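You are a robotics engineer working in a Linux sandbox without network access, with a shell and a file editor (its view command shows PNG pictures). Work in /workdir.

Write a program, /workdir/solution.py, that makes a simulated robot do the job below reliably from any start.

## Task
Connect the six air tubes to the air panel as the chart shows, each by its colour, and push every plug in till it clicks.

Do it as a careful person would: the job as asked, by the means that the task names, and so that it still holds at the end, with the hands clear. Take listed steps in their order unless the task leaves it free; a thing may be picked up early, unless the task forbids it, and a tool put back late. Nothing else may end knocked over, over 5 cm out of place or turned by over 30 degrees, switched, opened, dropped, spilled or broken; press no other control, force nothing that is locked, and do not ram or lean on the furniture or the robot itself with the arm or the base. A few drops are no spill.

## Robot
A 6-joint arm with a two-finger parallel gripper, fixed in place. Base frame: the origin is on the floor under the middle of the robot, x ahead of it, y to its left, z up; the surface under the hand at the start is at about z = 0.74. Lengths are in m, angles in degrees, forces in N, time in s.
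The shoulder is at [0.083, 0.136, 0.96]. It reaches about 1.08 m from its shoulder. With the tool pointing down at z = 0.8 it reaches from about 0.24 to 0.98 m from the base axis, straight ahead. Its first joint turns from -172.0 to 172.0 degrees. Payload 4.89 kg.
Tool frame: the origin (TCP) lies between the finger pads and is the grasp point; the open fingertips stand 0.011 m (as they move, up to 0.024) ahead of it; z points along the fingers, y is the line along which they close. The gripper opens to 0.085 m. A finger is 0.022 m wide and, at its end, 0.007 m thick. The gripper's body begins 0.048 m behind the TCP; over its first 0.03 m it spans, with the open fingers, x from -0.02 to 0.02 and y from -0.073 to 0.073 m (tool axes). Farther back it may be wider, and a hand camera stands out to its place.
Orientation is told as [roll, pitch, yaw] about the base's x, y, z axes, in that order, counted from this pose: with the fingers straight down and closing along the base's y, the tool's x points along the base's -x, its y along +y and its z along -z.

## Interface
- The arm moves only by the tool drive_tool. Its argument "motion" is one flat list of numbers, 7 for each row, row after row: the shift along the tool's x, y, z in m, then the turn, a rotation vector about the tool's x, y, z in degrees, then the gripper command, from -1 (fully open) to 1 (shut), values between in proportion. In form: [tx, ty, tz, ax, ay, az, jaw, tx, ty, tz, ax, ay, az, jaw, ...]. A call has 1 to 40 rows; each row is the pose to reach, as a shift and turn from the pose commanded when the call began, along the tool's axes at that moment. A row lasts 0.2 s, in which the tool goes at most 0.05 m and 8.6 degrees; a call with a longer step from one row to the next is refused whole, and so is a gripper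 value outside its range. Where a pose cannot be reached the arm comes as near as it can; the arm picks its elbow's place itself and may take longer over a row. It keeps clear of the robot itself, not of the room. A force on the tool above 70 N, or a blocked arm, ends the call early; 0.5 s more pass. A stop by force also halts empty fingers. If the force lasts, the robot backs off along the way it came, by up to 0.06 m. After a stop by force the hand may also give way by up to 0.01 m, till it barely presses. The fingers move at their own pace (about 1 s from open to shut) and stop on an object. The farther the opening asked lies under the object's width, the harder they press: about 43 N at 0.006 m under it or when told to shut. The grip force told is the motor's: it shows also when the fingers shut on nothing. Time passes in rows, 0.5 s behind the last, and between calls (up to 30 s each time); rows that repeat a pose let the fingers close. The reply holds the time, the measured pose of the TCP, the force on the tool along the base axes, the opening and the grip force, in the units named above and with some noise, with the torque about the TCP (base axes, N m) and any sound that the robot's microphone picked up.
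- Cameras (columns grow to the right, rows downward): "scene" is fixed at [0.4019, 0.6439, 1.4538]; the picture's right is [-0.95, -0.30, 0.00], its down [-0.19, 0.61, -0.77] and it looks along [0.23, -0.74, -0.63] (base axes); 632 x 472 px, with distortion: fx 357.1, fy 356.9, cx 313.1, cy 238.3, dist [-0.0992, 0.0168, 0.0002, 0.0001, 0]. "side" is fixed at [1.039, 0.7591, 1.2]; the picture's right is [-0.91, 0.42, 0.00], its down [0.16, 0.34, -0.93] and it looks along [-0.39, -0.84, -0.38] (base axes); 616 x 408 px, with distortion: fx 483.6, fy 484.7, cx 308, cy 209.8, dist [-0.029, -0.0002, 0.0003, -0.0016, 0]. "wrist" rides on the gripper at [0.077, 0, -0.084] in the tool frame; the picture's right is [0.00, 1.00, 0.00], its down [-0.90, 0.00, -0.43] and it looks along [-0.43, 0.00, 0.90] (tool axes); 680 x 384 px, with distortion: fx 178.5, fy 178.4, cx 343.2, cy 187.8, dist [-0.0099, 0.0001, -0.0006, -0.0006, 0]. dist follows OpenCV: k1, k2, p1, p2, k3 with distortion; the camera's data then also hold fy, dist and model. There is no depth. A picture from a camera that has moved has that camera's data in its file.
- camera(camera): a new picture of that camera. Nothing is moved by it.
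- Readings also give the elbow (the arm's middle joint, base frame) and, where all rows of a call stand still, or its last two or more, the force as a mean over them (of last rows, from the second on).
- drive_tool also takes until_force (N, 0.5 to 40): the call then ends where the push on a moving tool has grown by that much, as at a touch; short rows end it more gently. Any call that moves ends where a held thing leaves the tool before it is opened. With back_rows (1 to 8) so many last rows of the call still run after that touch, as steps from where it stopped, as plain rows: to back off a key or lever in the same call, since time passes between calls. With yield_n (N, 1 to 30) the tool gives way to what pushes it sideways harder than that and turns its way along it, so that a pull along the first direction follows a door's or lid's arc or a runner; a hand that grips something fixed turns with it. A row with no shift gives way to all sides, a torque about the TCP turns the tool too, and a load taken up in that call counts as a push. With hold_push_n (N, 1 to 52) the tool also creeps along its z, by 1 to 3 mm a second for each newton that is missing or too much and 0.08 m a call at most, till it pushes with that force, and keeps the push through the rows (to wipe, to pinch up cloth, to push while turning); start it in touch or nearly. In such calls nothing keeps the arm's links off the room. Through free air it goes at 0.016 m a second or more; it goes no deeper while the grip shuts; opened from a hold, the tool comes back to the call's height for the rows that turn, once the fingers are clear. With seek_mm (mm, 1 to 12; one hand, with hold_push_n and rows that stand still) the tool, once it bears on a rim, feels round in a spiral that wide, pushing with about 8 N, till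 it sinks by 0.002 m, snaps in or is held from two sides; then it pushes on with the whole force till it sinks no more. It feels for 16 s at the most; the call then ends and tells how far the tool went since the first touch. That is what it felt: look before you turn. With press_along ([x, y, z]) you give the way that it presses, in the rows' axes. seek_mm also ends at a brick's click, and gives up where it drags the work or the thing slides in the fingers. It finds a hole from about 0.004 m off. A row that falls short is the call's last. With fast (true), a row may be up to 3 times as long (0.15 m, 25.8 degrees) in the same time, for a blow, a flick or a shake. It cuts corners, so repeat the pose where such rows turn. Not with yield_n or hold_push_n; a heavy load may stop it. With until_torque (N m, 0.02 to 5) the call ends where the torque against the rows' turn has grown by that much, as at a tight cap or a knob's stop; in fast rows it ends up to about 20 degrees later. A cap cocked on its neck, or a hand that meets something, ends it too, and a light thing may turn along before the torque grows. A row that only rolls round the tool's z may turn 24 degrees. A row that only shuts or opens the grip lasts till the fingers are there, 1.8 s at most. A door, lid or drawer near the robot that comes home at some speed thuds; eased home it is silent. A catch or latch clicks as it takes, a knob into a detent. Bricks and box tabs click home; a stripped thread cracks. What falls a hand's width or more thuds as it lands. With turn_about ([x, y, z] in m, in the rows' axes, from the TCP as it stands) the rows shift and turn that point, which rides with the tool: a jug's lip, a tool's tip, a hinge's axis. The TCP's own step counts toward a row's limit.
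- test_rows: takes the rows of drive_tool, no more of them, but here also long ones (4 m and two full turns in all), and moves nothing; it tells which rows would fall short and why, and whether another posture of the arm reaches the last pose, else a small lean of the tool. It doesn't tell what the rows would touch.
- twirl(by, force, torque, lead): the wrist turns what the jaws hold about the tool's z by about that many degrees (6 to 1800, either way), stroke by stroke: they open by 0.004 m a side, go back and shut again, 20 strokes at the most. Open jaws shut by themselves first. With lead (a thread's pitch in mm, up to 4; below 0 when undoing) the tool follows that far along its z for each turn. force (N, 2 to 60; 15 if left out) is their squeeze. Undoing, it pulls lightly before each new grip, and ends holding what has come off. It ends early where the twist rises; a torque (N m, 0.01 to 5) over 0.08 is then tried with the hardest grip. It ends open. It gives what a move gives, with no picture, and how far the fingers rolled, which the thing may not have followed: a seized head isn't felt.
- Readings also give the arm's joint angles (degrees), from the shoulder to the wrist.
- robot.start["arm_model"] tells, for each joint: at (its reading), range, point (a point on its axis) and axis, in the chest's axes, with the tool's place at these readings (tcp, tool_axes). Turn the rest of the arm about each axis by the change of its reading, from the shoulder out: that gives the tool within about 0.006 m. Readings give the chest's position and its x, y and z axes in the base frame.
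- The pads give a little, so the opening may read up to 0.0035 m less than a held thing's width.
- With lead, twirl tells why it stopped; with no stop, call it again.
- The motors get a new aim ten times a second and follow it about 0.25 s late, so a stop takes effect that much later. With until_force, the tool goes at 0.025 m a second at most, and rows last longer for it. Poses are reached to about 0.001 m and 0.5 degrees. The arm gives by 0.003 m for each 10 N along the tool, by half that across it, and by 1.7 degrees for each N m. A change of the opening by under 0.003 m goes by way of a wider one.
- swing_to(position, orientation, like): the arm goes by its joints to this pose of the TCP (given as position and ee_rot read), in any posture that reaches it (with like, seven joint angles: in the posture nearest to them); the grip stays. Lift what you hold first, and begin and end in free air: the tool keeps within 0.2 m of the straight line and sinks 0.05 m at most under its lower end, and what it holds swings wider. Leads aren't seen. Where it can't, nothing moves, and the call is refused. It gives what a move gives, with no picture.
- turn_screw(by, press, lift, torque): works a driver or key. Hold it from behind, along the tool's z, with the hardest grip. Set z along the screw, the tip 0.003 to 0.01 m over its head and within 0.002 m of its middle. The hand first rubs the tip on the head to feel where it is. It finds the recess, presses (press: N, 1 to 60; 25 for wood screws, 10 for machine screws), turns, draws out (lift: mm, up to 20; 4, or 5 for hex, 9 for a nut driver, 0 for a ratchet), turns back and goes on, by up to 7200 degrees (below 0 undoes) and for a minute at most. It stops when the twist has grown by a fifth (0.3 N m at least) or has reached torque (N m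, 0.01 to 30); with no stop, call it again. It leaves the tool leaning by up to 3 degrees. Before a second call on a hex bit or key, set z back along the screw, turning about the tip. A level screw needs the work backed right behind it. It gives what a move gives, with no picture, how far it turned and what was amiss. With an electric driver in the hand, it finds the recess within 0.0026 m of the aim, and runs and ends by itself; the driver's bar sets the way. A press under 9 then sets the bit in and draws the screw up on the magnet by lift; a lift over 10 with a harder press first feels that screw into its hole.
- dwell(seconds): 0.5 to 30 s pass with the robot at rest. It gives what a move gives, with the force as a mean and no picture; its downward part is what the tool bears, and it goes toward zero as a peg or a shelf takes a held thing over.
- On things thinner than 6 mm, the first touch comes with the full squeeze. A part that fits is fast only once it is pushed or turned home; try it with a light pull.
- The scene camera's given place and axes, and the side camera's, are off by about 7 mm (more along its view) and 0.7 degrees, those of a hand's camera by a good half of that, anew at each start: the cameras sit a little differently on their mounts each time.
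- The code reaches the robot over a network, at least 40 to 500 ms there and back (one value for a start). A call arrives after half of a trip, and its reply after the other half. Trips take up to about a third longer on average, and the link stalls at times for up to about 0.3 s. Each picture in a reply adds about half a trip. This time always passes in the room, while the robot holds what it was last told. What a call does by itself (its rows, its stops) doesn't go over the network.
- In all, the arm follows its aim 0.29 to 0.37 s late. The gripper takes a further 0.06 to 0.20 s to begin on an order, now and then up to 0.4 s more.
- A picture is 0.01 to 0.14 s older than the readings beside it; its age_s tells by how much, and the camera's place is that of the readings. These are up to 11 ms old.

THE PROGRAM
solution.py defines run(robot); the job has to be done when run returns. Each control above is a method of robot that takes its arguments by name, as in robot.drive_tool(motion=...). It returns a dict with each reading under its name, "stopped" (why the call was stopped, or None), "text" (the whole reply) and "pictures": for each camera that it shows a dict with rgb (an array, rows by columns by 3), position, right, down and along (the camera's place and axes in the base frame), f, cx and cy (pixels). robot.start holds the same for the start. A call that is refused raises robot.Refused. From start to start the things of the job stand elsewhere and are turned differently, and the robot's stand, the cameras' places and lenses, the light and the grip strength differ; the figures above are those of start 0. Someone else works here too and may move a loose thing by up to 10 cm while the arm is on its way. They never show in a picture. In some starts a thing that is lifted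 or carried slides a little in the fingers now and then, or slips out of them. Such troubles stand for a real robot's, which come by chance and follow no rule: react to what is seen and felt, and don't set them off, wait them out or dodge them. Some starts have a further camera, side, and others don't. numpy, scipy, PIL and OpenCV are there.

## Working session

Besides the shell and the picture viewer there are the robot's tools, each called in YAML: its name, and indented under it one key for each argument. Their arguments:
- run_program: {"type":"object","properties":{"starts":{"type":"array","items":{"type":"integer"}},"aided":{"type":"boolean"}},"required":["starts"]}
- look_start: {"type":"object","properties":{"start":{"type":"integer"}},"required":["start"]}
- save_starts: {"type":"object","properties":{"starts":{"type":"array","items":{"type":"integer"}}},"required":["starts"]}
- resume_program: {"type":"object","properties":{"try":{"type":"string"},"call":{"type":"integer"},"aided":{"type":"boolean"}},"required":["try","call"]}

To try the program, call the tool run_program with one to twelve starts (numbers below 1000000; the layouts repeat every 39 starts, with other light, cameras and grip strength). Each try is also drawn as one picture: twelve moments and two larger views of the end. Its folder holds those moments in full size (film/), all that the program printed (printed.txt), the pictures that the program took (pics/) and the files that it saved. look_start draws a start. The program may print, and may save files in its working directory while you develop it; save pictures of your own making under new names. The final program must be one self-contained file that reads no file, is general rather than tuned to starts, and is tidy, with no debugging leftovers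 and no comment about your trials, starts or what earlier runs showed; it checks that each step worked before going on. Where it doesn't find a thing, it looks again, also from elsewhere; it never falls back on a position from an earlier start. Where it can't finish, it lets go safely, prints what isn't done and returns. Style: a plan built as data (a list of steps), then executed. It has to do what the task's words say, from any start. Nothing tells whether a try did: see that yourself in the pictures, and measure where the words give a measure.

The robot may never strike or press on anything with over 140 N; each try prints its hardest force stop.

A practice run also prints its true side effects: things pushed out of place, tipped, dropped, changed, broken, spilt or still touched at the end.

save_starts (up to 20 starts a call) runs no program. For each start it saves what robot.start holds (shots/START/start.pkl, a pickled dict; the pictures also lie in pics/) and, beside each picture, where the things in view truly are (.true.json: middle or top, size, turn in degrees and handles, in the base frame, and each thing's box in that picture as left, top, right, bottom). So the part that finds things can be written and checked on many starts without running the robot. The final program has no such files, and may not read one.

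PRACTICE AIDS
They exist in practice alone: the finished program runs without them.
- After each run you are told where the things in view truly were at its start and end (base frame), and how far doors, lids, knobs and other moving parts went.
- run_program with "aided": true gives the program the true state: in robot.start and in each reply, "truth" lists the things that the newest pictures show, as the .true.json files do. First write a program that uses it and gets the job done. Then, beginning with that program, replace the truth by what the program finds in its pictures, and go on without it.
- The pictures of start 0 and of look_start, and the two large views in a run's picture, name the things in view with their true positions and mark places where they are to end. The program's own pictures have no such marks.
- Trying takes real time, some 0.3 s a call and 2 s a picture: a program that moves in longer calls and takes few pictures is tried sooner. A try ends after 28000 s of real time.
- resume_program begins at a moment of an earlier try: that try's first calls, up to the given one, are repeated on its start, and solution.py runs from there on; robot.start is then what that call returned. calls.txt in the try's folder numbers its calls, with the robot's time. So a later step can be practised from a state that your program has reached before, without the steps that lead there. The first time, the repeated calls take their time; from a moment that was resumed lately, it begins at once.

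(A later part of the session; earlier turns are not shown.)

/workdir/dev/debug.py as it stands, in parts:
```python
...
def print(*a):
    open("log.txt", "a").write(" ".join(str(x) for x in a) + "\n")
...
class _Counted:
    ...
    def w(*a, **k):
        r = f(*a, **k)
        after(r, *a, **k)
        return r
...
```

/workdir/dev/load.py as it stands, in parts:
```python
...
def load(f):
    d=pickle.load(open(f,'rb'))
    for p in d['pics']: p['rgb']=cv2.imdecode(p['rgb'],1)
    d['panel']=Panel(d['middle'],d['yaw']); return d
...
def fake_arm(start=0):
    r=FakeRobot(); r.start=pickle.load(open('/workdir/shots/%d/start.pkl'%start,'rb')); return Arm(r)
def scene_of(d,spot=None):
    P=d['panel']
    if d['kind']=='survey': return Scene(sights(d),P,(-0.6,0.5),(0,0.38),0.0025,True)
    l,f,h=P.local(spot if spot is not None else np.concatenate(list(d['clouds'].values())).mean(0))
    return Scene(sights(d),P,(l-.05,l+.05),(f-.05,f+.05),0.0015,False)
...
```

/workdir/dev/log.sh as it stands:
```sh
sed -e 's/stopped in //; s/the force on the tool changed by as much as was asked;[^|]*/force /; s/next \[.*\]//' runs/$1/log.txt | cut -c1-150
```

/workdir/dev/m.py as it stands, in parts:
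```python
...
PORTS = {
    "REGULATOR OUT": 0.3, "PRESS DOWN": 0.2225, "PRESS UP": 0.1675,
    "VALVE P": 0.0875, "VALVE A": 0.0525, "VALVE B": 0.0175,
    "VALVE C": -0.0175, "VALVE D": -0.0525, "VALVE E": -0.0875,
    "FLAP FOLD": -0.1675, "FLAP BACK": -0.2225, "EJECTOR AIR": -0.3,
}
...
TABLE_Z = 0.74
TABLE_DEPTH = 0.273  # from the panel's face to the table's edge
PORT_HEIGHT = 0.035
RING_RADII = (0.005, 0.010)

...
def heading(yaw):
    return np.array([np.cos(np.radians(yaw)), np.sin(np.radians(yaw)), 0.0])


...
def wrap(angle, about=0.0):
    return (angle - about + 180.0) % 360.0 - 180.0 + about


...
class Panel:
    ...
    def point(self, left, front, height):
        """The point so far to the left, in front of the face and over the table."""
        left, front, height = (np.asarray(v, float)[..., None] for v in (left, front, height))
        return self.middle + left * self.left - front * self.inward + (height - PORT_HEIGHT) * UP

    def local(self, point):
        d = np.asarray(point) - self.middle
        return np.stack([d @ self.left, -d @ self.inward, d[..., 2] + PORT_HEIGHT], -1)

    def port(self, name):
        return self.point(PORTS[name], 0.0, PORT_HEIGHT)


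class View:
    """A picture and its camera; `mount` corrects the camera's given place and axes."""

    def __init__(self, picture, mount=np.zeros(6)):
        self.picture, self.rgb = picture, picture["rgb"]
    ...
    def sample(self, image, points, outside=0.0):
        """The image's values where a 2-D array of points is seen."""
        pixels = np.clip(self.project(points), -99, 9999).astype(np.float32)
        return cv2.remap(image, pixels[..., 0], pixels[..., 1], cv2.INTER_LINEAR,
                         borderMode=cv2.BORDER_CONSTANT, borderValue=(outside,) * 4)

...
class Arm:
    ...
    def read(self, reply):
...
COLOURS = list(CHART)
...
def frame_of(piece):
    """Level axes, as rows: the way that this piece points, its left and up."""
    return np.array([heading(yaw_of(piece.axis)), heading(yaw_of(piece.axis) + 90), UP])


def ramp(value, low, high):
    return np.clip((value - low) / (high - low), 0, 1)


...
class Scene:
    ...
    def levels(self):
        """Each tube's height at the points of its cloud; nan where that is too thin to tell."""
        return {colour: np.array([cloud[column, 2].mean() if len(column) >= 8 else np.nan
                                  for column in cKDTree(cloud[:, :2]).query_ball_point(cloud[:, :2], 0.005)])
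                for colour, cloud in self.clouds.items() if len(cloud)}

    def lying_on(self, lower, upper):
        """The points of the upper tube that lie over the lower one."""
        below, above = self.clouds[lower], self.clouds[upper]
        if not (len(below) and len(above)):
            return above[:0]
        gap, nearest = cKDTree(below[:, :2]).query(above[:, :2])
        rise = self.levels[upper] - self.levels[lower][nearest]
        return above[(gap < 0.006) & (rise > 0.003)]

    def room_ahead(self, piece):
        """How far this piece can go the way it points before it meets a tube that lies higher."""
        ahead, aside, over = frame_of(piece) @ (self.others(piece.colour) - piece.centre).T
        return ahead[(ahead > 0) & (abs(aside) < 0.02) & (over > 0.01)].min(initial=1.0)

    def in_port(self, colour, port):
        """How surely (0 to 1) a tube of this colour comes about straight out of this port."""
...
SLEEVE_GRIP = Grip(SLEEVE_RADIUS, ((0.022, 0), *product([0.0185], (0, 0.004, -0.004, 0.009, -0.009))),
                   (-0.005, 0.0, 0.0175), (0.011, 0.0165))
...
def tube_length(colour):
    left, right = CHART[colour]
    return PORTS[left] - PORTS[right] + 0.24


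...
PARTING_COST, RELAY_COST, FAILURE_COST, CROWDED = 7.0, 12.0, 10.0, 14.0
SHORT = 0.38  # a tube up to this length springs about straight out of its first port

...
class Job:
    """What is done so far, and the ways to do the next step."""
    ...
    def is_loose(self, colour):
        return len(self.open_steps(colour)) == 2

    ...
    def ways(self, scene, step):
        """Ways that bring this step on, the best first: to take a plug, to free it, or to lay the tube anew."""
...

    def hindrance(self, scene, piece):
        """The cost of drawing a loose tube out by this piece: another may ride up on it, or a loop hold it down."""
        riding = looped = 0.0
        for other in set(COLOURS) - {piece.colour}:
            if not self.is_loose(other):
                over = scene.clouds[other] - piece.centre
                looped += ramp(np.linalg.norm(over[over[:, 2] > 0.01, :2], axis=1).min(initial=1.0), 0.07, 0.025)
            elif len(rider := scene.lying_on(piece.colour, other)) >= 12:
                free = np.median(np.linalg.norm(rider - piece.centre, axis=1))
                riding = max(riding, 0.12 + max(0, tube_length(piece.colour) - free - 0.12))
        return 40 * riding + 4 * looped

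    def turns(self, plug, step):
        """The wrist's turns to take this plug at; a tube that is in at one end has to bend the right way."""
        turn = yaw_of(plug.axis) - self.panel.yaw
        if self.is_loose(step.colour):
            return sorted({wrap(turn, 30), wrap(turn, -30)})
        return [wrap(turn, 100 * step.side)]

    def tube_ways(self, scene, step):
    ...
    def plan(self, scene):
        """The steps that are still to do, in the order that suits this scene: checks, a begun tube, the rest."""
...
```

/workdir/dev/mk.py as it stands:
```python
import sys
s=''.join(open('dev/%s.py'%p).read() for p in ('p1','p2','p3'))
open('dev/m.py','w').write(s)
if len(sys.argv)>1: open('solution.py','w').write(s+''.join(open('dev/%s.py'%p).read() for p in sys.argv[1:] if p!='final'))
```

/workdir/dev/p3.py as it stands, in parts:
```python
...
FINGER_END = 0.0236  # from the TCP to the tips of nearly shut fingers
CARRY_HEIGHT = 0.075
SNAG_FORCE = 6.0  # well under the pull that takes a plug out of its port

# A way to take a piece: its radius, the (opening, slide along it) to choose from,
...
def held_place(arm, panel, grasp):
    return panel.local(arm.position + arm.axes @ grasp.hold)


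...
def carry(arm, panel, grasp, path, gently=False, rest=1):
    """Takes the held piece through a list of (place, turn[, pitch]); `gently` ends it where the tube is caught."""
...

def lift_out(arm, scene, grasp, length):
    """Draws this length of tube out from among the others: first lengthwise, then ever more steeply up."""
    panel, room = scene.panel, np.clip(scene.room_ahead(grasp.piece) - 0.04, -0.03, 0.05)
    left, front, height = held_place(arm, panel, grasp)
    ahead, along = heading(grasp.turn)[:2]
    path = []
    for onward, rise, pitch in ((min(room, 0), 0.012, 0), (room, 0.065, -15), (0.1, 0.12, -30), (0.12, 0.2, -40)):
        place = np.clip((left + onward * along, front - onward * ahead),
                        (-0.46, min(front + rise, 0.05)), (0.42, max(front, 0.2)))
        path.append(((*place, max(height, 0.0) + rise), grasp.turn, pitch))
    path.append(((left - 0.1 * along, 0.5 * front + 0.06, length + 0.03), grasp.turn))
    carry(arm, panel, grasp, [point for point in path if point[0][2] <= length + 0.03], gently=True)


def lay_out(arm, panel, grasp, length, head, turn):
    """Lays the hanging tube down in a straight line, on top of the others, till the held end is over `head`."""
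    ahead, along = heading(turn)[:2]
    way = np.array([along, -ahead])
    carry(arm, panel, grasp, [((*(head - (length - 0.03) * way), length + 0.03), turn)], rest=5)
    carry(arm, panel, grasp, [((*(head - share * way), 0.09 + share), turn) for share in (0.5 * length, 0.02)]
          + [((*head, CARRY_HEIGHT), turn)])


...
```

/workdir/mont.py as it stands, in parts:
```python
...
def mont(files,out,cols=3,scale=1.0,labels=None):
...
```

```bash
cd /workdir; cat dev/seq.py; cat dev/debug.py; sh dev/log.sh 032_start260 2>&1 | cut -c1-200 | head -70
```

```text
from load import *
fs=sorted(glob.glob('runs/%s/*_survey.pkl'%sys.argv[1]))
if len(sys.argv)>2: fs=[f for f in fs if str(int(f.split('/')[-1].split('_')[0])) in sys.argv[2:]]
mont([top(load(f)) for f in fs],'view/a.png',cols=3,labels=[f.split('/')[-1][:3] for f in fs])


import pickle, time, builtins, traceback
np.set_printoptions(precision=1, suppress=True, linewidth=200)
_count, _rb, _ctx = [0], [None], {}
def print(*a):
    open("log.txt", "a").write(" ".join(str(x) for x in a) + "\n")
def dump(kind, scene, arm, spot=None):
    _count[0] += 1
    pics = [dict(s.view.picture, rgb=cv2.imencode(".png", s.view.rgb)[1]) for s in scene.sights]
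    pickle.dump(dict(kind=kind, pics=pics, middle=scene.panel.middle, yaw=scene.panel.yaw, mount=arm.mount, spot=spot),
                open("%02d_%s.pkl" % (_count[0], kind), "wb"))
class _Counted:
    def __init__(self, robot):
        self._robot, self.calls = robot, 0
    def __getattr__(self, name):
        thing = getattr(self._robot, name)
        if name in ("start", "Refused"):
            return thing
        def call(**k):
            self.calls += 1
            r = thing(**k)
            st = r.get("stopped") or ""
            who = [f.name for f in traceback.extract_stack()[-7:-1] if f.name not in ("drive", "follow", "move", "shift", "call", "w")][-2:]
            if (st and "it sank" not in st) or (r.get("heard") and r["heard"] != "snap"):
                P = _ctx.get("panel")
                print("     ! call", self.calls, who, st[:75], "| heard", r.get("heard"), "F", np.array(r.get("force", [0])), P and "position" in r and P.local(np.array(r["position"])) * 1000)
            return r
        return call
def _wrap(name, after, owner=None):
    space = globals()
    f = getattr(owner, name) if owner else space[name]
    def w(*a, **k):
        r = f(*a, **k)
        after(r, *a, **k)
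        return r
    setattr(owner, name, w) if owner else space.__setitem__(name, w)
def _mm(P, p): return P.local(p) * 1000
def _survey(r, arm, panel):
    _ctx["panel"] = panel; dump("survey", r, arm)
_wrap("survey", _survey)
_wrap("inspect", lambda r, arm, panel, spot, turn: dump("near", r, arm, spot))
_wrap("plan", lambda r, job, scene: r and print("%02d" % _count[0], r[0].colour, r[0].port, "call", _rb[0].calls, "next", [s.colour for s in r[1:] if s == job.steps[s.colour][1] and s.colour != r[0].colour], "doubted" * (r[0] in job.doubted)), Job)
_pick = pick
def pick(arm, panel, g):
    print("   pick", "plug" if g.grip is SLEEVE_GRIP else "TUBE", _mm(panel, g.piece.centre), "fit %.2f turn %.0f pitch %.1f cost %.1f" % (g.piece.fit, g.turn, -np.degrees(np.arcsin(g.piece.axis[2])), g.cost), "rp", g.angles[:2], "open %.1f" % (g.opening * 1000), g.hold * 1000)
    r = _pick(arm, panel, g)
    if np.linalg.norm(r.hold - g.hold) > 0.0025 or not 0.013 < arm.width < 0.0146: print("   hold", r.hold * 1000, "width %.1f" % (arm.width * 1000))
    _ctx["grasp"] = r
    return r
_wrap("take_at_port", lambda r, *a: (_ctx.__setitem__("grasp", r), print("   regrip")))
_wrap("push", lambda r, arm, panel: print("   push", r, (lambda p: (p - (ROW[abs(ROW - p[0]).argmin()], 0, PORT_HEIGHT)) * 1000)(held_place(arm, panel, _ctx["grasp"])), "roll %.0f w %.1f" % (arm.angles[0], arm.width * 1000)))
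_wrap("rake", lambda r, arm, g: print("   RAKE", _mm(_ctx["panel"], g.position), "to", _mm(_ctx["panel"], g.position + g.by), "cost %.1f" % g.cost))
_wrap("note_hook", lambda r, job, *a: print("   hooks", job.hooks), Job)
_wrap("set_down", lambda r, arm, panel, g: print("   set down", held_place(arm, panel, g) * 1000))
_run = run
def run(robot):
    t = time.time()
    _rb[0] = _Counted(robot)
    try:
        _run(_rb[0])
    except Exception:
        print(traceback.format_exc()); raise
    L = open("log.txt").read().splitlines()
    builtins.print(L[-1], "rounds", sum(l[:2].isdigit() for l in L), "%.0f s" % (time.time() - t))
01 red FLAP FOLD call 39  
   pick plug [311.7 107.    6.4] fit 1.00 turn 108 pitch -2.2 cost 0.6 rp [0. 0.] open 22.0 [-5.   0.  17.5]
   push True [-0.2 12.2  0.7] roll -0 w 13.5
03 red VALVE E call 82  
   pick plug [-107.3  306.2   -5.7] fit 0.97 turn 163 pitch 14.6 cost 9.7 rp [10.  14.6] open 18.5 [ 4.   0.  17.5]
   push False [-0.1 15.5  3.5] roll 0 w 13.8
   regrip
   push True [ 0.5 10.2  0.9] roll 1 w 13.4
05 blue PRESS DOWN call 127  
   pick plug [252.7  59.6   6.5] fit 1.02 turn 95 pitch -2.5 cost 0.1 rp [0. 0.] open 22.0 [-5.   0.  17.5]
   push True [-0.1 12.4  0.4] roll 0 w 13.8
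07 blue VALVE B call 172  
   pick plug [-125.3  115.6   22.8] fit 1.03 turn -76 pitch 2.1 cost 0.2 rp [0.  2.1] open 22.0 [-5.   0.  17.5]
   push True [-0.1 12.2  0.9] roll 0 w 13.5
09 white VALVE A call 212  
   pick plug [93. 75.  7.] fit 1.03 turn 95 pitch 0.8 cost 0.5 rp [0. 0.] open 22.0 [-5.   0.  17.5]
   push True [ 0.1 12.7 -0. ] roll -0 w 14.2
11 white PRESS UP call 255  
   pick plug [130.  333.  -27.6] fit 1.13 turn 163 pitch 30.6 cost 0.0 rp [ 0.  30.6] open 22.0 [-5.   0.  17.5]
   push True [ 0.  10.6  1.2] roll -1 w 13.6
13 yellow VALVE D call 295  
   pick plug [-313.5  220.7    6.9] fit 1.01 turn -95 pitch -0.6 cost 0.0 rp [0. 0.] open 22.0 [-5.   0.  17.5]
   push True [-0.1 12.3  0.5] roll -0 w 14.0
15 yellow EJECTOR AIR call 340  
   pick plug [-415.1  176.9    6.9] fit 1.01 turn -79 pitch -0.5 cost 0.1 rp [0. 0.] open 22.0 [-5.   0.  17.5]
   push True [ 0.1 12.3  0.7] roll -1 w 13.6
17 black REGULATOR OUT call 380  
   pick plug [418.6 218.    6.2] fit 1.04 turn 111 pitch -0.7 cost 0.2 rp [0. 0.] open 22.0 [-5.   0.  17.5]
     ! call 393 ['lift_out', 'carry']  | heard thud, thud F [-1.4 -0.6 -0.4] [313.  170.3 498.4]
   push True [ 0.2 12.   0.1] roll 8 w 14.1
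19 black VALVE P call 424  
   pick TUBE [283.2 241.8  11.3] fit 1.00 turn -171 pitch 22.5 cost 11.4 rp [  0.  -22.5] open 20.0 [ 0.   0.  16.2]
   hold [ 1.   0.  18.6] width 4.8
     ! call 432 ['set_down'] row 11: force | heard None F [ 0.2 -0.2  1.9] [156.6 150.3  30.4]
   set down [155.5 150.4  11.7]
20 black VALVE P call 455  
   pick plug [-32.8 181.1   5.9] fit 1.01 turn -88 pitch 0.2 cost 0.0 rp [0. 0.] open 22.0 [-5.   0.  17.5]
   push True [-0.1 11.5  0.7] roll -1 w 14.1
22 green VALVE C call 495  
VALVE C: no way is seen to take the green tube
23 green VALVE C call 518  
VALVE C: no way is seen to take the green tube
24 green VALVE C call 541  
VALVE C: no way is seen to take the green tube
25 green VALVE C call 564  
VALVE C: no way is seen to take the green tube
26 green VALVE C call 587  
VALVE C: no way is seen to take the green tube
27 green VALVE C call 610  
VALVE C: no way is seen to take the green tube
28 green VALVE C call 633  
VALVE C: no way is seen to take the green tube
29 green VALVE C call 656  
VALVE C: no way is seen to take the green tube
30 green VALVE C call 679  
VALVE C: no way is seen to take the green tube
31 green VALVE C call 702  
VALVE C: no way is seen to take the green tube
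32 green VALVE C call 725  
VALVE C: no way is seen to take the green tube
33 green VALVE C call 748  
VALVE C: no way is seen to take the green tube
34 green VALVE C call 771  
VALVE C: no way is seen to take the green tube
35 green VALVE C call 794  
VALVE C: no way is seen to take the green tube
Not done: green to VALVE C, green to FLAP BACK.
```

```bash
cd /workdir; python3 dev/seq.py 032_start260 1 3 5 9 13 17 2>&1 | tail -3
```

```text
(no output)
```

View /workdir/view/a.png

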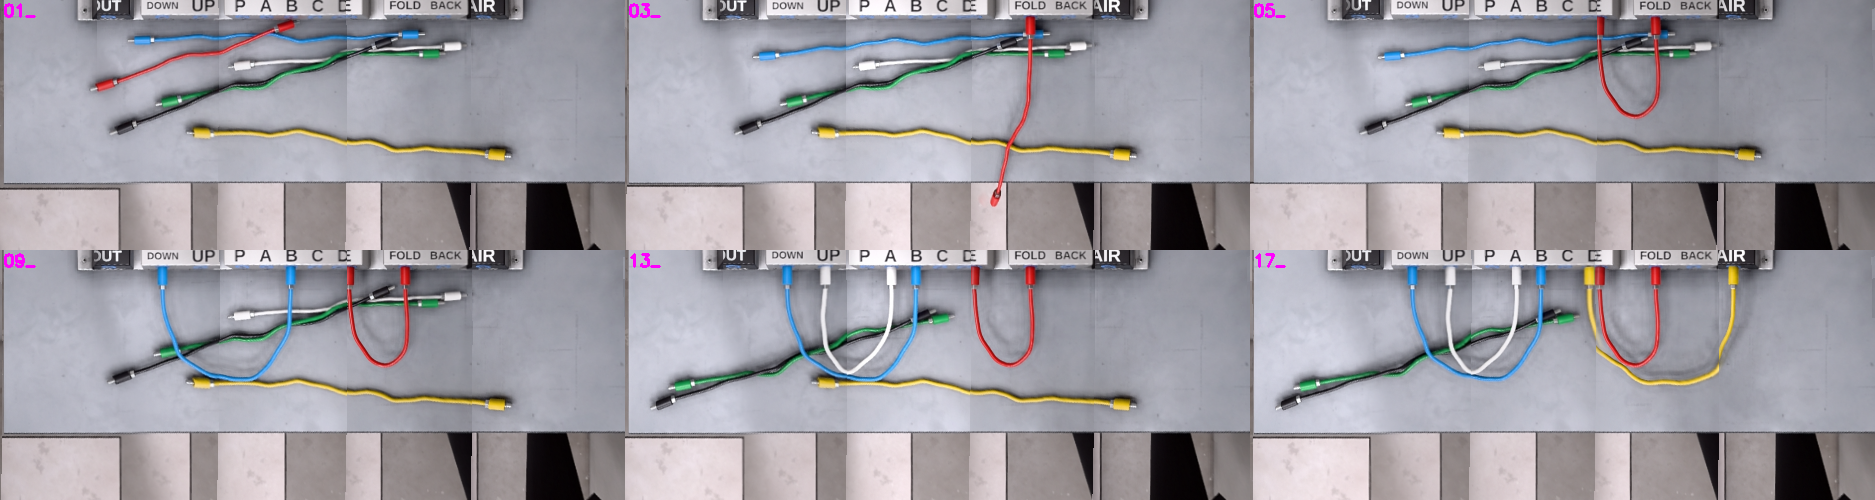

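```bash
cd /workdir; python3 dev/mk.py; cat dev/t22.py; python3 dev/t22.py 032_start260:9 032_start260:17 2>&1 | cut -c1-220; cat dev/load.py
```

```text
from load import *
import time
for a in sys.argv[1:]:
    r,k=a.split(':'); f='runs/%s/%02d_survey.pkl'%(r,int(k))
    d=load(f); sc=scene_of(d); P=d['panel']; arm=fake_arm(int(r.split('start')[1])%39); job=Job(arm,P)
    job.done={s for c in COLOURS for s in job.steps[c] if sc.in_port(c,s.port)>0.7}
    t=time.time(); plan=job.plan(sc); print(a,[s.colour[:2]+':'+s.port.split()[1] for s in plan],'%.1fs'%(time.time()-t))
    for c in COLOURS:
        st=job.open_steps(c)
        if st: print('  ',c,'rank %.1f'%job.rank(sc,c),[('R' if isinstance(g,Rake) else 'P' if g.grip is SLEEVE_GRIP else 'T','%.1f'%g.cost,str(P.local(g.piece.centre)*1000),str(P.local(g.position+g.by)*1000) if isinstance(g,Rake) else (round(g.turn),str(g.angles[:2]),str(g.hold*1000))) for g in job.ways(sc,st[0])[:2]])
032_start260:9 ['wh:A', 'wh:UP', 'bl:OUT', 'bl:P', 'ye:D', 'ye:AIR', 'gr:C', 'gr:BACK'] 1.6s
   black rank -7.2 [('P', '6.4', '[283.6 176.    5.4]', (111, '[0. 0.]', '[-5.   0.  17.5]')), ('P', '22.7', '[-129.1   38.4    7.1]', (-69, '[10.  0.]', '[-1.   0.  19.7]'))]
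   white rank -15.0 [('P', '0.0', '[93.1 74.7  7. ]', (95, '[0. 0.]', '[-5.   0.  17.5]')), ('P', '3.3', '[-246.5   44.2    7.9]', (-85, '[10.  0.]', '[-5.  0. 20.]'))]
   green rank 1.2 [('P', '15.0', '[-208.3   55.4    6.1]', (-88, '[0. 0.]', '[-5.   0.  17.5]')), ('P', '26.4', '[210.9 135.    6.3]', (102, '[14.  0.]', '[ 4.   0.  20.7]'))]
   yellow rank -4.2 [('P', '0.0', '[-313.6  220.7    6. ]', (-94, '[0. 0.]', '[-5.   0.  17.5]')), ('P', '4.6', '[156.5 185.3   6. ]', (87, '[0. 0.]', '[-1.   0.  17.5]'))]
032_start260:17 ['bl:OUT', 'bl:P', 'gr:C', 'gr:BACK'] 0.9s
   black rank 3.7 [('P', '14.5', '[418.2 217.5   5.6]', (111, '[0. 0.]', '[-5.   0.  17.5]')), ('P', '28.9', '[ 2.6 76.1  7.3]', (-69, '[14.  0.]', '[-1.   0.  20.7]'))]
   green rank 7.5 [('P', '14.4', '[-25.1  80.5   6.3]', (-79, '[0. 0.]', '[-1.   0.  17.5]')), ('P', '18.5', '[387.6 188.7   6.3]', (101, '[ 10.2 -11.8]', '[ 4.   0.  21.1]'))]
import sys,glob,pickle; sys.path.insert(0,'/workdir/dev'); sys.path.insert(0,'/workdir')
from m import *; from data import toolpose; from mont import mont
np.set_printoptions(precision=1,suppress=True,linewidth=160)
def load(f):
    d=pickle.load(open(f,'rb'))
    for p in d['pics']: p['rgb']=cv2.imdecode(p['rgb'],1)
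    d['panel']=Panel(d['middle'],d['yaw']); return d
def sights(d): return [Sight(View(p,d['mount']),d['panel'],*toolpose(p)) for p in d['pics']]
def gmask(v):
    t,R=toolpose(v.picture); op=np.ones(v.rgb.shape[:2],np.float32)
    for o in GRIPPER_OUTLINES: cv2.fillConvexPoly(op,cv2.convexHull(v.project(np.r_[o,np.multiply(o,(1,-1,1))]@R.T+t).astype(np.int32)),0)
    return op
def top(d,cell=0.0016):
    """one-viewpoint-per-column mosaic"""
    P=d['panel']; front,left=np.meshgrid(np.arange(-0.03,0.37,cell),np.arange(0.48,-0.52,-cell),indexing='ij')
    pts=P.point(left,front,0.012); acc=np.zeros(pts.shape);W=np.zeros(pts.shape[:2])
    for p in d['pics']:
        v=View(p,d['mount']); im=v.sample(np.dstack([p['rgb'].astype(np.float32),gmask(v)]),pts)
        w=(im[...,3]>0.99)/np.linalg.norm(pts-v.origin,axis=-1)**(60)*(1 if P.local(v.origin)[1]<0.15 else 1e-30)
        acc+=im[...,:3]*w[...,None];W+=w
    return np.uint8(acc/(W[...,None]+1e-30))[...,::-1].copy()
class FakeRobot:
    def test_rows(s,motion): return {'text':'ok'}
    def __init__(s): s.start=pickle.load(open('/workdir/shots/0/start.pkl','rb'))
def fake_arm(start=0):
    r=FakeRobot(); r.start=pickle.load(open('/workdir/shots/%d/start.pkl'%start,'rb')); return Arm(r)
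def scene_of(d,spot=None):
    P=d['panel']
    if d['kind']=='survey': return Scene(sights(d),P,(-0.6,0.5),(0,0.38),0.0025,True)
    l,f,h=P.local(spot if spot is not None else np.concatenate(list(d['clouds'].values())).mean(0))
    return Scene(sights(d),P,(l-.05,l+.05),(f-.05,f+.05),0.0015,False)
COL=dict(black=(0,0,0),blue=(255,100,0),white=(255,255,255),red=(0,0,255),green=(0,160,0),yellow=(0,220,220))
def px(u,f,cell=0.0016): return (int((0.48-u)/cell),int((f+0.03)/cell))
def cloudpic(sc,shape):
    im=np.full(shape,150,np.uint8); im2=im.copy(); P=sc.panel
    for c,cl in sc.clouds.items():
        for u,fr,h in P.local(cl): cv2.circle(im,px(u,fr),1,COL[c],-1); cv2.circle(im2,(px(u,0)[0],int(120-h/0.0016)),1,COL[c],-1)
    return im,im2
def mark(im,sc,plugs):
    for p in plugs:
        a=sc.panel.local(p.centre); b=sc.panel.local(p.centre+0.04*p.axis)
        cv2.arrowedLine(im,px(*a[:2]),px(*b[:2]),(255,0,255),1); cv2.putText(im,'%s%.2f'%(p.colour[0],p.fit),px(a[0],a[1]-.012),0,0.35,(128,0,128),1)
```

```bash
cd /workdir; cp dev/p3.py dev/p3_032.py; python3 - <<'E'
s=open('dev/p3.py').read()
old=s[s.index('def lift_out'):s.index('def lay_out')]
new='''def lift_out(arm, scene, grasp, length):
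    """Draws this length of tube out from among the others: first lengthwise, then ever more steeply up
    and away from the table's edge, since another tube may ride on it."""
    panel, room = scene.panel, np.clip(scene.room_ahead(grasp.piece) - 0.04, -0.03, 0.05)
    left, front, height = held_place(arm, panel, grasp)
    ahead, along = heading(grasp.turn)[:2]
    skew = np.clip(wrap(2 * grasp.turn - 180) / 2, -25, 25) * (front > MID_TABLE)
    path = []
    for onward, rise, pitch, inward in ((min(room, 0), 0.012, 0, 0), (room, 0.065, -15, 0.5),
                                        (0.1, 0.12, -30, 1), (0.12, 0.2, -40, 1)):
        place = np.clip((left + onward * along, front - onward * ahead),
                        (-0.46, min(front + rise, 0.05)), (0.42, max(front, 0.2)))
        place[1] -= inward * max(place[1] - MID_TABLE, 0)
        path.append(((*place, max(height, 0.0) + rise), grasp.turn - inward * skew, pitch))
    path.append(((left - 0.1 * along, min(0.5 * front + 0.06, MID_TABLE), length + 0.03), grasp.turn - skew))
    carry(arm, panel, grasp, [point for point in path if point[0][2] <= length + 0.03], gently=True)


'''
s=s.replace(old,new).replace("CARRY_HEIGHT = 0.075\n","CARRY_HEIGHT = 0.075\nMID_TABLE = 0.12  # in front of the panel's face\n")
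open('dev/p3.py','w').write(s)
E
echo "032 260 1" > dev/resume.txt; python3 dev/mk.py debug expR expL
```

```text
(no output)
```

resume_program:
  try: "032_start260"
  call: 380

```text
start 260: the program ran to its end; ended at 1004 s after 63 calls; force stops 0; side effects: none; picture: runs/034_start260/film.png
truly, at the start (base frame, m): black air tube middle [0.748, -0.021, 0.749]; black plug middle [0.845, 0.177, 0.747], turned 158.0 degrees; black plug middle [0.649, -0.218, 0.749], turned -20.0 degrees; blue air tube middle [0.778, -0.101, 0.743]; blue plug middle [0.928, 0.056, 0.747], turned -45.0 degrees; blue plug middle [0.627, -0.258, 0.747], turned -48.0 degrees; white air tube middle [0.677, -0.161, 0.744]; white plug middle [0.786, -0.027, 0.747], turned 144.0 degrees; white plug middle [0.565, -0.293, 0.747], turned -44.0 degrees; red air tube middle [0.847, 0.012, 0.747]; red plug middle [0.917, 0.15, 0.747], turned 152.0 degrees; red plug middle [0.779, -0.127, 0.748], turned -51.0 degrees; green air tube middle [0.71, -0.087, 0.748]; green plug middle [0.825, 0.096, 0.747], turned -33.0 degrees; green plug middle [0.581, -0.259, 0.747], turned 137.0 degrees; yellow air tube middle [0.573, -0.061, 0.743]
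truly, at the end (base frame, m): black air tube middle [0.789, 0.038, 0.77]; black plug middle [0.975, 0.07, 0.776], turned 47.0 degrees; black plug middle [0.629, -0.106, 0.763], turned -35.0 degrees; blue air tube middle [0.772, 0.015, 0.762]; blue plug middle [0.921, 0.016, 0.776], turned 74.0 degrees; blue plug middle [0.776, -0.129, 0.776], turned -134.0 degrees; white air tube middle [0.781, 0.004, 0.767]; white plug middle [0.801, -0.104, 0.776], turned -132.0 degrees; white plug middle [0.882, -0.023, 0.776], turned -125.0 degrees; red air tube middle [0.611, -0.175, 0.77]; red plug middle [0.645, -0.26, 0.776], turned 45.0 degrees; red plug middle [0.702, -0.203, 0.776], turned 45.0 degrees; green air tube middle [0.938, 0.279, 0.728]; green plug middle [1.039, 0.373, 0.596], turned 127.0 degrees; green plug middle [0.793, 0.137, 0.748], turned -46.0 degrees; yellow air tube middle [0.56, -0.188, 0.758]
Not done: black to VALVE P, green to VALVE C, green to FLAP BACK. rounds 1 125 s
```

View /workdir/runs/034_start260/lift.png

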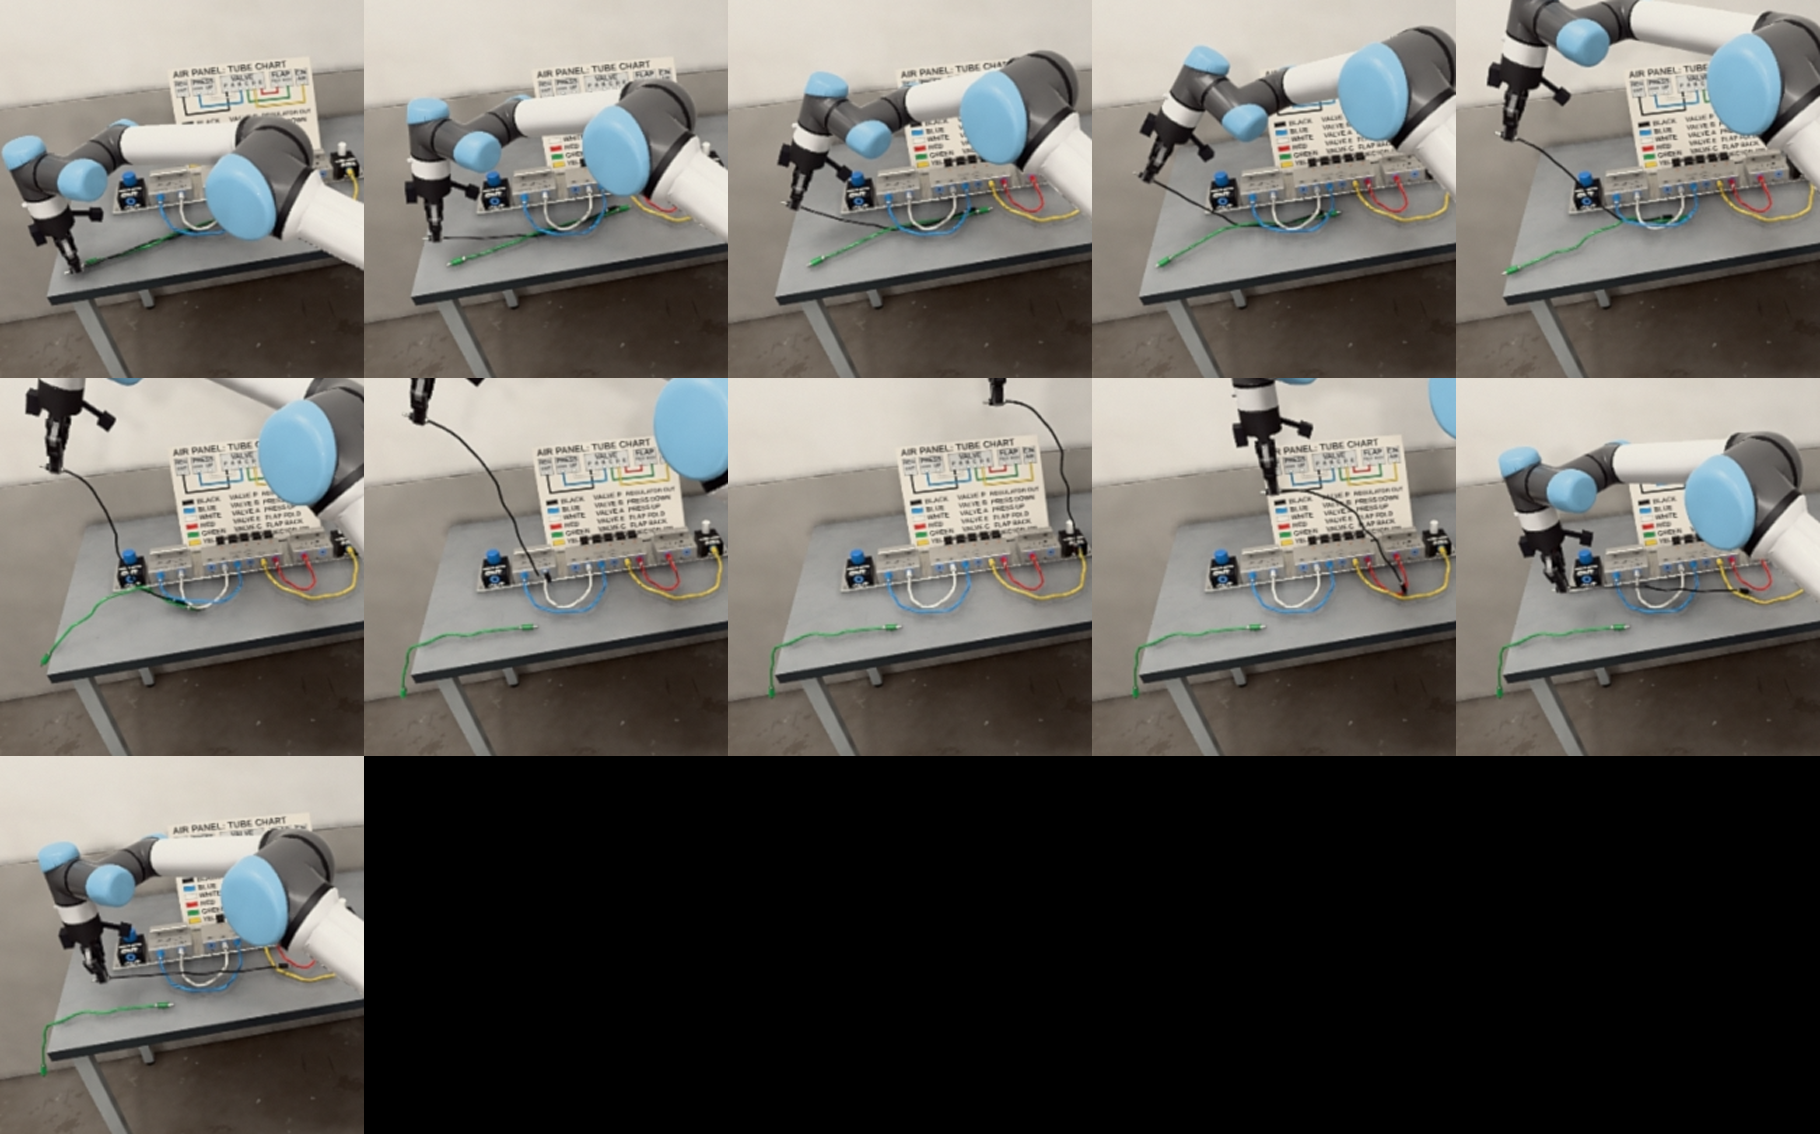

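```bash
cd /workdir; sh dev/log.sh 034_start260 | cut -c1-200
```

```text
01 black REGULATOR OUT call 20  
   pick plug [418.8 218.3   6.6] fit 1.03 turn 111 pitch -1.1 cost 0.2 rp [0. 0.] open 22.0 [-5.   0.  17.5]
   hold [-5.6  0.  20.2] width 14.3
   at [419.2 218.   16.8] F [ 0.6 -0.2 -0.8]
   at [420.3 167.3  69.2] F [ 0.2 -0.2  0.1]
   at [420.2 120.  129.3] F [ 0.1 -0.5 -1.4]
   at [419.2 120.4 204.3] F [-0.6  0.5  0.5]
   at [389.6 121.6 298.3] F [-0.5 -0.1 -0.6]
   at [354.9 119.9 390.8] F [ 0.4 -0.3 -0.4]
   at [325.4 119.5 483.3] F [0.3 0.4 0.3]
   at [-71.6 134.3 478.4] F [-0.2  0.2 -0.2]
   at [122.9 138.8 317.9] F [-0.6 -0.6  0.2]
   at [330.3 140.3 108.3] F [-0.2  0.2 -0.4]
   at [349.9 138.8  76.7] F [ 0.   0.1 -0.4]
   push True [ 0.1 10.9  0.4] roll 7 w 14.3
Not done: black to VALVE P, green to VALVE C, green to FLAP BACK.
```

```bash
cd /workdir; cat > dev/t42.py <<'E'
from load import *
ims=[];labs=[]
for r in sys.argv[1:]:
    d=load('runs/%s/01_survey.pkl'%r); P=d['panel']; st=int(r.split('start')[1])%39
    S=pickle.load(open('shots/%d/start.pkl'%st,'rb')); v=View(S['pictures']['scene'])
    cell=0.004; front,left=np.meshgrid(np.arange(-0.3,0.45,cell),np.arange(1.0,-1.2,-cell),indexing='ij')
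    im=v.sample(v.rgb,P.point(left,front,0))[...,::-1].copy()
    for u in (0.5,0,-0.5,-0.7): cv2.line(im,(int((1-u)/cell),0),(int((1-u)/cell),999),(255,0,255),1)
    ims.append(im);labs.append(r)
mont(ims,'view/a.png',cols=3,labels=labs)
E
python3 dev/t42.py $(ls runs | grep -E '^(028|029|032)' | head -18)
```

```text
(no output)
```

View /workdir/view/a.png

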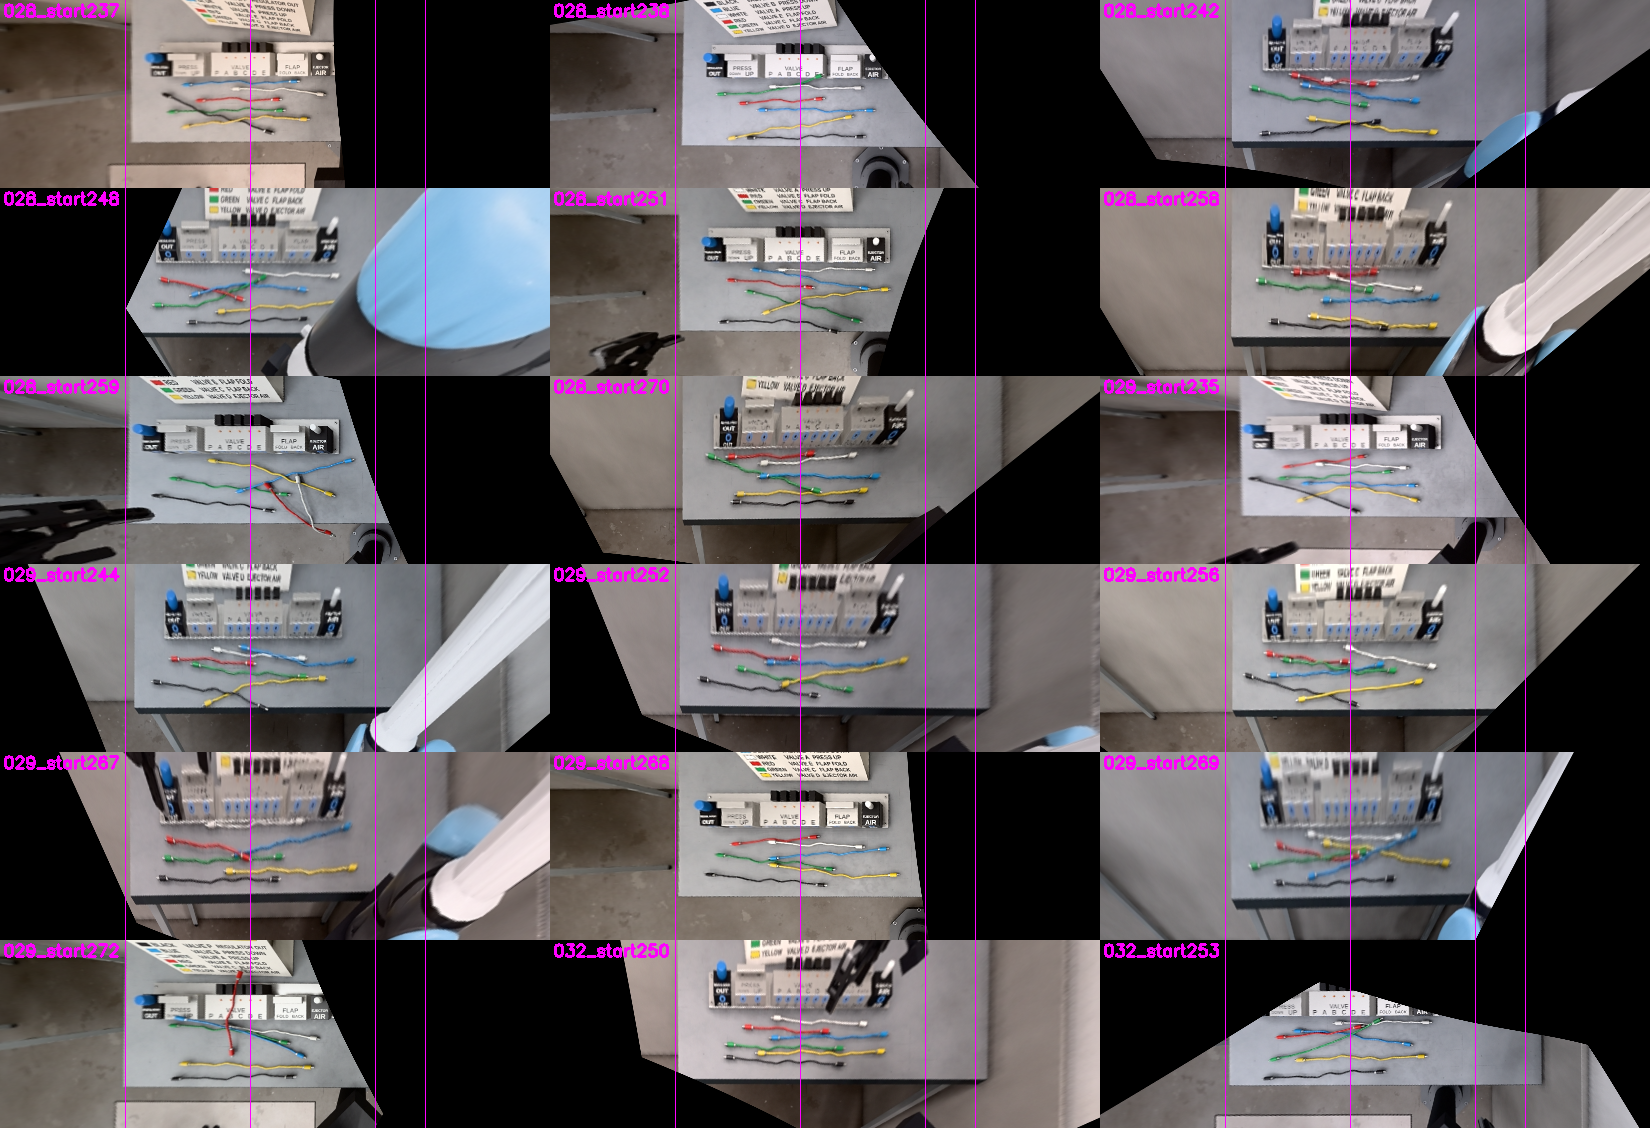

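```bash
cd /workdir; python3 - <<'E'
s=open('dev/p1.py').read()
s=s.replace("TABLE_DEPTH = 0.273  # from the panel's face to the table's edge\n","TABLE_DEPTH = 0.273  # from the panel's face to the table's edge\nTABLE_ENDS = (-0.75, 0.48)  # to the left of the panel's middle\n")
s=s.replace('''    def port(self, name):
        return self.point(PORTS[name], 0.0, PORT_HEIGHT)
''','''    def port(self, name):
        return self.point(PORTS[name], 0.0, PORT_HEIGHT)

    def overhang(self, points):
        """How far the outermost of these points lies beyond the table's edges."""
        left, front, _ = self.local(points).T
        return np.max([TABLE_ENDS[0] - left, left - TABLE_ENDS[1], front - TABLE_DEPTH], initial=0.0)
''')
open('dev/p1.py','w').write(s)
s=open('dev/p2.py').read()
old=s[s.index('    def lying_on'):s.index('    def room_ahead')]
new='''    def lying_on(self, lower, upper, by=0.003):
        """The points of the upper tube that lie over the lower one, higher by so much at least."""
        below, above = self.clouds[lower], self.clouds[upper]
        if not (len(below) and len(above)):
            return above[:0]
        gap, nearest = cKDTree(below[:, :2]).query(above[:, :2])
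        rise = self.levels[upper] - self.levels[lower][nearest]
        return above[(gap < 0.006) & (rise > by)]

'''
s=s.replace(old,new)
open('dev/p2.py','w').write(s)
s=open('dev/p3.py').read()
old=s[s.index('    def hindrance'):s.index('    def turns')]
new='''    def hindrance(self, scene, piece):
        """The cost of drawing a loose tube out by this piece: a loop may hold it down, and another
        loose tube may ride up on it or be dragged over the table's edge."""
        riding = looped = dragged = 0.0
        for other in set(COLOURS) - {piece.colour}:
            cloud = scene.clouds[other]
            if not self.is_loose(other):
                over = cloud - piece.centre
                looped += ramp(np.linalg.norm(over[over[:, 2] > 0.01, :2], axis=1).min(initial=1.0), 0.07, 0.025)
                continue
            if len(rider := scene.lying_on(piece.colour, other)) >= 12:
                free = np.median(np.linalg.norm(rider - piece.centre, axis=1))
                riding = max(riding, 0.12 + max(0, tube_length(piece.colour) - free - 0.12))
            if len(scene.lying_on(piece.colour, other, by=-0.002)) >= 12:
                drawn = cloud + 0.25 * frame_of(piece)[0]
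                dragged = max(dragged, self.panel.overhang(drawn) - self.panel.overhang(cloud))
        return 40 * riding + 4 * looped + DRAG * dragged

'''
s=s.replace(old,new).replace("SHORT = 0.38","DRAG = 70\nSHORT = 0.38")
open('dev/p3.py','w').write(s)
E
python3 dev/mk.py; cat > dev/t43.py <<'E'
from load import *
import m,re
def desc(P,w): return '%s %s %.1f %s'%(w.piece.colour,'R' if isinstance(w,Rake) else 'P' if w.grip is SLEEVE_GRIP else 'T',w.cost,np.round(P.local(w.piece.centre)[:2]*1000))
for r in sys.argv[1:]:
    log=open('runs/%s/log.txt'%r).read(); seen=set()
    arm=fake_arm(int(r.split('start')[1])%39)
    for k,c in re.findall(r'^(\d\d) (\w+) ',log,re.M):
        if c in seen or len(seen)>=5: continue
        seen.add(c)
        d=load('runs/%s/%s_survey.pkl'%(r,k)); sc=scene_of(d); P=d['panel']; job=Job(arm,P)
        job.done={s for c in COLOURS for s in job.steps[c] if sc.in_port(c,s.port)>0.7}
        out=[]
        for m.DRAG in (0,70):
            st=job.plan(sc)[0]; w=job.ways(sc,st); out.append(w[0] if w else None)
        if out[0] and out[1] and np.linalg.norm(out[0].piece.centre-out[1].piece.centre)>0.01: print(r,k,desc(P,out[0]),'->',desc(P,out[1]),flush=True)
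E
L=$(ls runs | grep -E '^(028|029|032)'); (python3 dev/t43.py $(echo "$L" | head -12) > /tmp/a.txt 2>&1 &  python3 dev/t43.py $(echo "$L" | tail -12) > /tmp/b.txt 2>&1; wait); cat /tmp/a.txt /tmp/b.txt
```

```text
028_start237 09 black P 5.8 [328.  80.] -> yellow P 0.0 [-225.  179.]
029_start256 19 green P 9.3 [259.  80.] -> blue P 13.9 [309. 141.]
029_start269 05 black P 4.8 [281. 225.] -> blue P 8.6 [-248.   50.]
032_start260 01 red P 6.5 [312. 107.] -> white P 0.0 [92. 76.]
032_start260 17 black P 14.5 [418. 217.] -> green P 14.4 [-25.  80.]
032_start262 17 black P 4.8 [182. 233.] -> yellow P 4.8 [268. 175.]
```

```bash
cd /workdir; python3 dev/seq.py 032_start253 1 3 4 5 9 10 28 29 31 32 33 34 2>&1 | tail -3; sh dev/log.sh 032_start253 | grep -E '^[0-9]{2} |pick' | cut -c1-150 | sed -n '1,14p;28,60p'
```

```text
01 green VALVE C call 42  
   pick plug [287.5 167.2   6.4] fit 1.00 turn 103 pitch 0.0 cost 0.4 rp [0. 0.] open 22.0 [-5.   0.  17.5]
03 green FLAP BACK call 88  
   pick TUBE [-130.7  157.5   17.3] fit 1.00 turn -101 pitch 4.2 cost 14.7 rp [0.  4.2] open 20.0 [ 0.  0. 14.]
04 green FLAP BACK call 117  
   pick TUBE [-272.2  249.5    4.7] fit 1.00 turn -103 pitch 1.0 cost 14.8 rp [0. 1.] open 20.0 [ 0.   0.  19.4]
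05 green FLAP BACK call 146  
07 green FLAP BACK call 177  
09 green FLAP BACK call 208  
   pick TUBE [-263.8  163.7    6.1] fit 1.00 turn -85 pitch 2.7 cost 21.0 rp [-14.    2.7] open 14.0 [ 0.   0.  21.7]
10 green FLAP BACK call 237  
   pick plug [-316.   165.9    7.4] fit 1.02 turn -74 pitch 0.9 cost 10.6 rp [-14.   0.] open 18.5 [-9.   0.  20.7]
12 white VALVE A call 277  
   pick plug [-304.1   24.     7.3] fit 0.82 turn -87 pitch -4.3 cost 2.6 rp [14.  -4.3] open 18.5 [-5.   0.  21.6]
   pick plug [-131.6   98.5   23.9] fit 1.02 turn -76 pitch 10.2 cost 0.0 rp [ 0.  10.2] open 22.0 [-5.   0.  17.5]
28 yellow VALVE D call 613  
   pick TUBE [-292.3  176.6    2.3] fit 1.00 turn -87 pitch 2.3 cost 12.4 rp [0. 0.] open 20.0 [ 0.   0.  20.9]
29 yellow VALVE D call 649  
   pick plug [-418.7  222.5    7.1] fit 1.01 turn -92 pitch -0.3 cost 0.0 rp [0. 0.] open 22.0 [-5.   0.  17.5]
31 yellow EJECTOR AIR call 701  
   pick TUBE [-263.4  197.     5.5] fit 1.00 turn -104 pitch 0.5 cost 12.0 rp [0.  0.5] open 20.0 [ 0.   0.  18.5]
32 yellow EJECTOR AIR call 730  
   pick TUBE [-274.8  231.9    4.7] fit 1.00 turn -108 pitch 2.3 cost 15.5 rp [0.  2.3] open 20.0 [ 0.   0.  19.6]
33 yellow EJECTOR AIR call 759  
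   pick TUBE [-258.2  206.6    6.1] fit 1.00 turn -108 pitch 1.5 cost 17.9 rp [0.  1.5] open 20.0 [ 0.   0.  18.1]
34 yellow EJECTOR AIR call 788  
   pick plug [-390.4  244.5    7.4] fit 1.03 turn -94 pitch 0.2 cost 0.0 rp [0. 0.] open 22.0 [-5.   0.  17.5]
```

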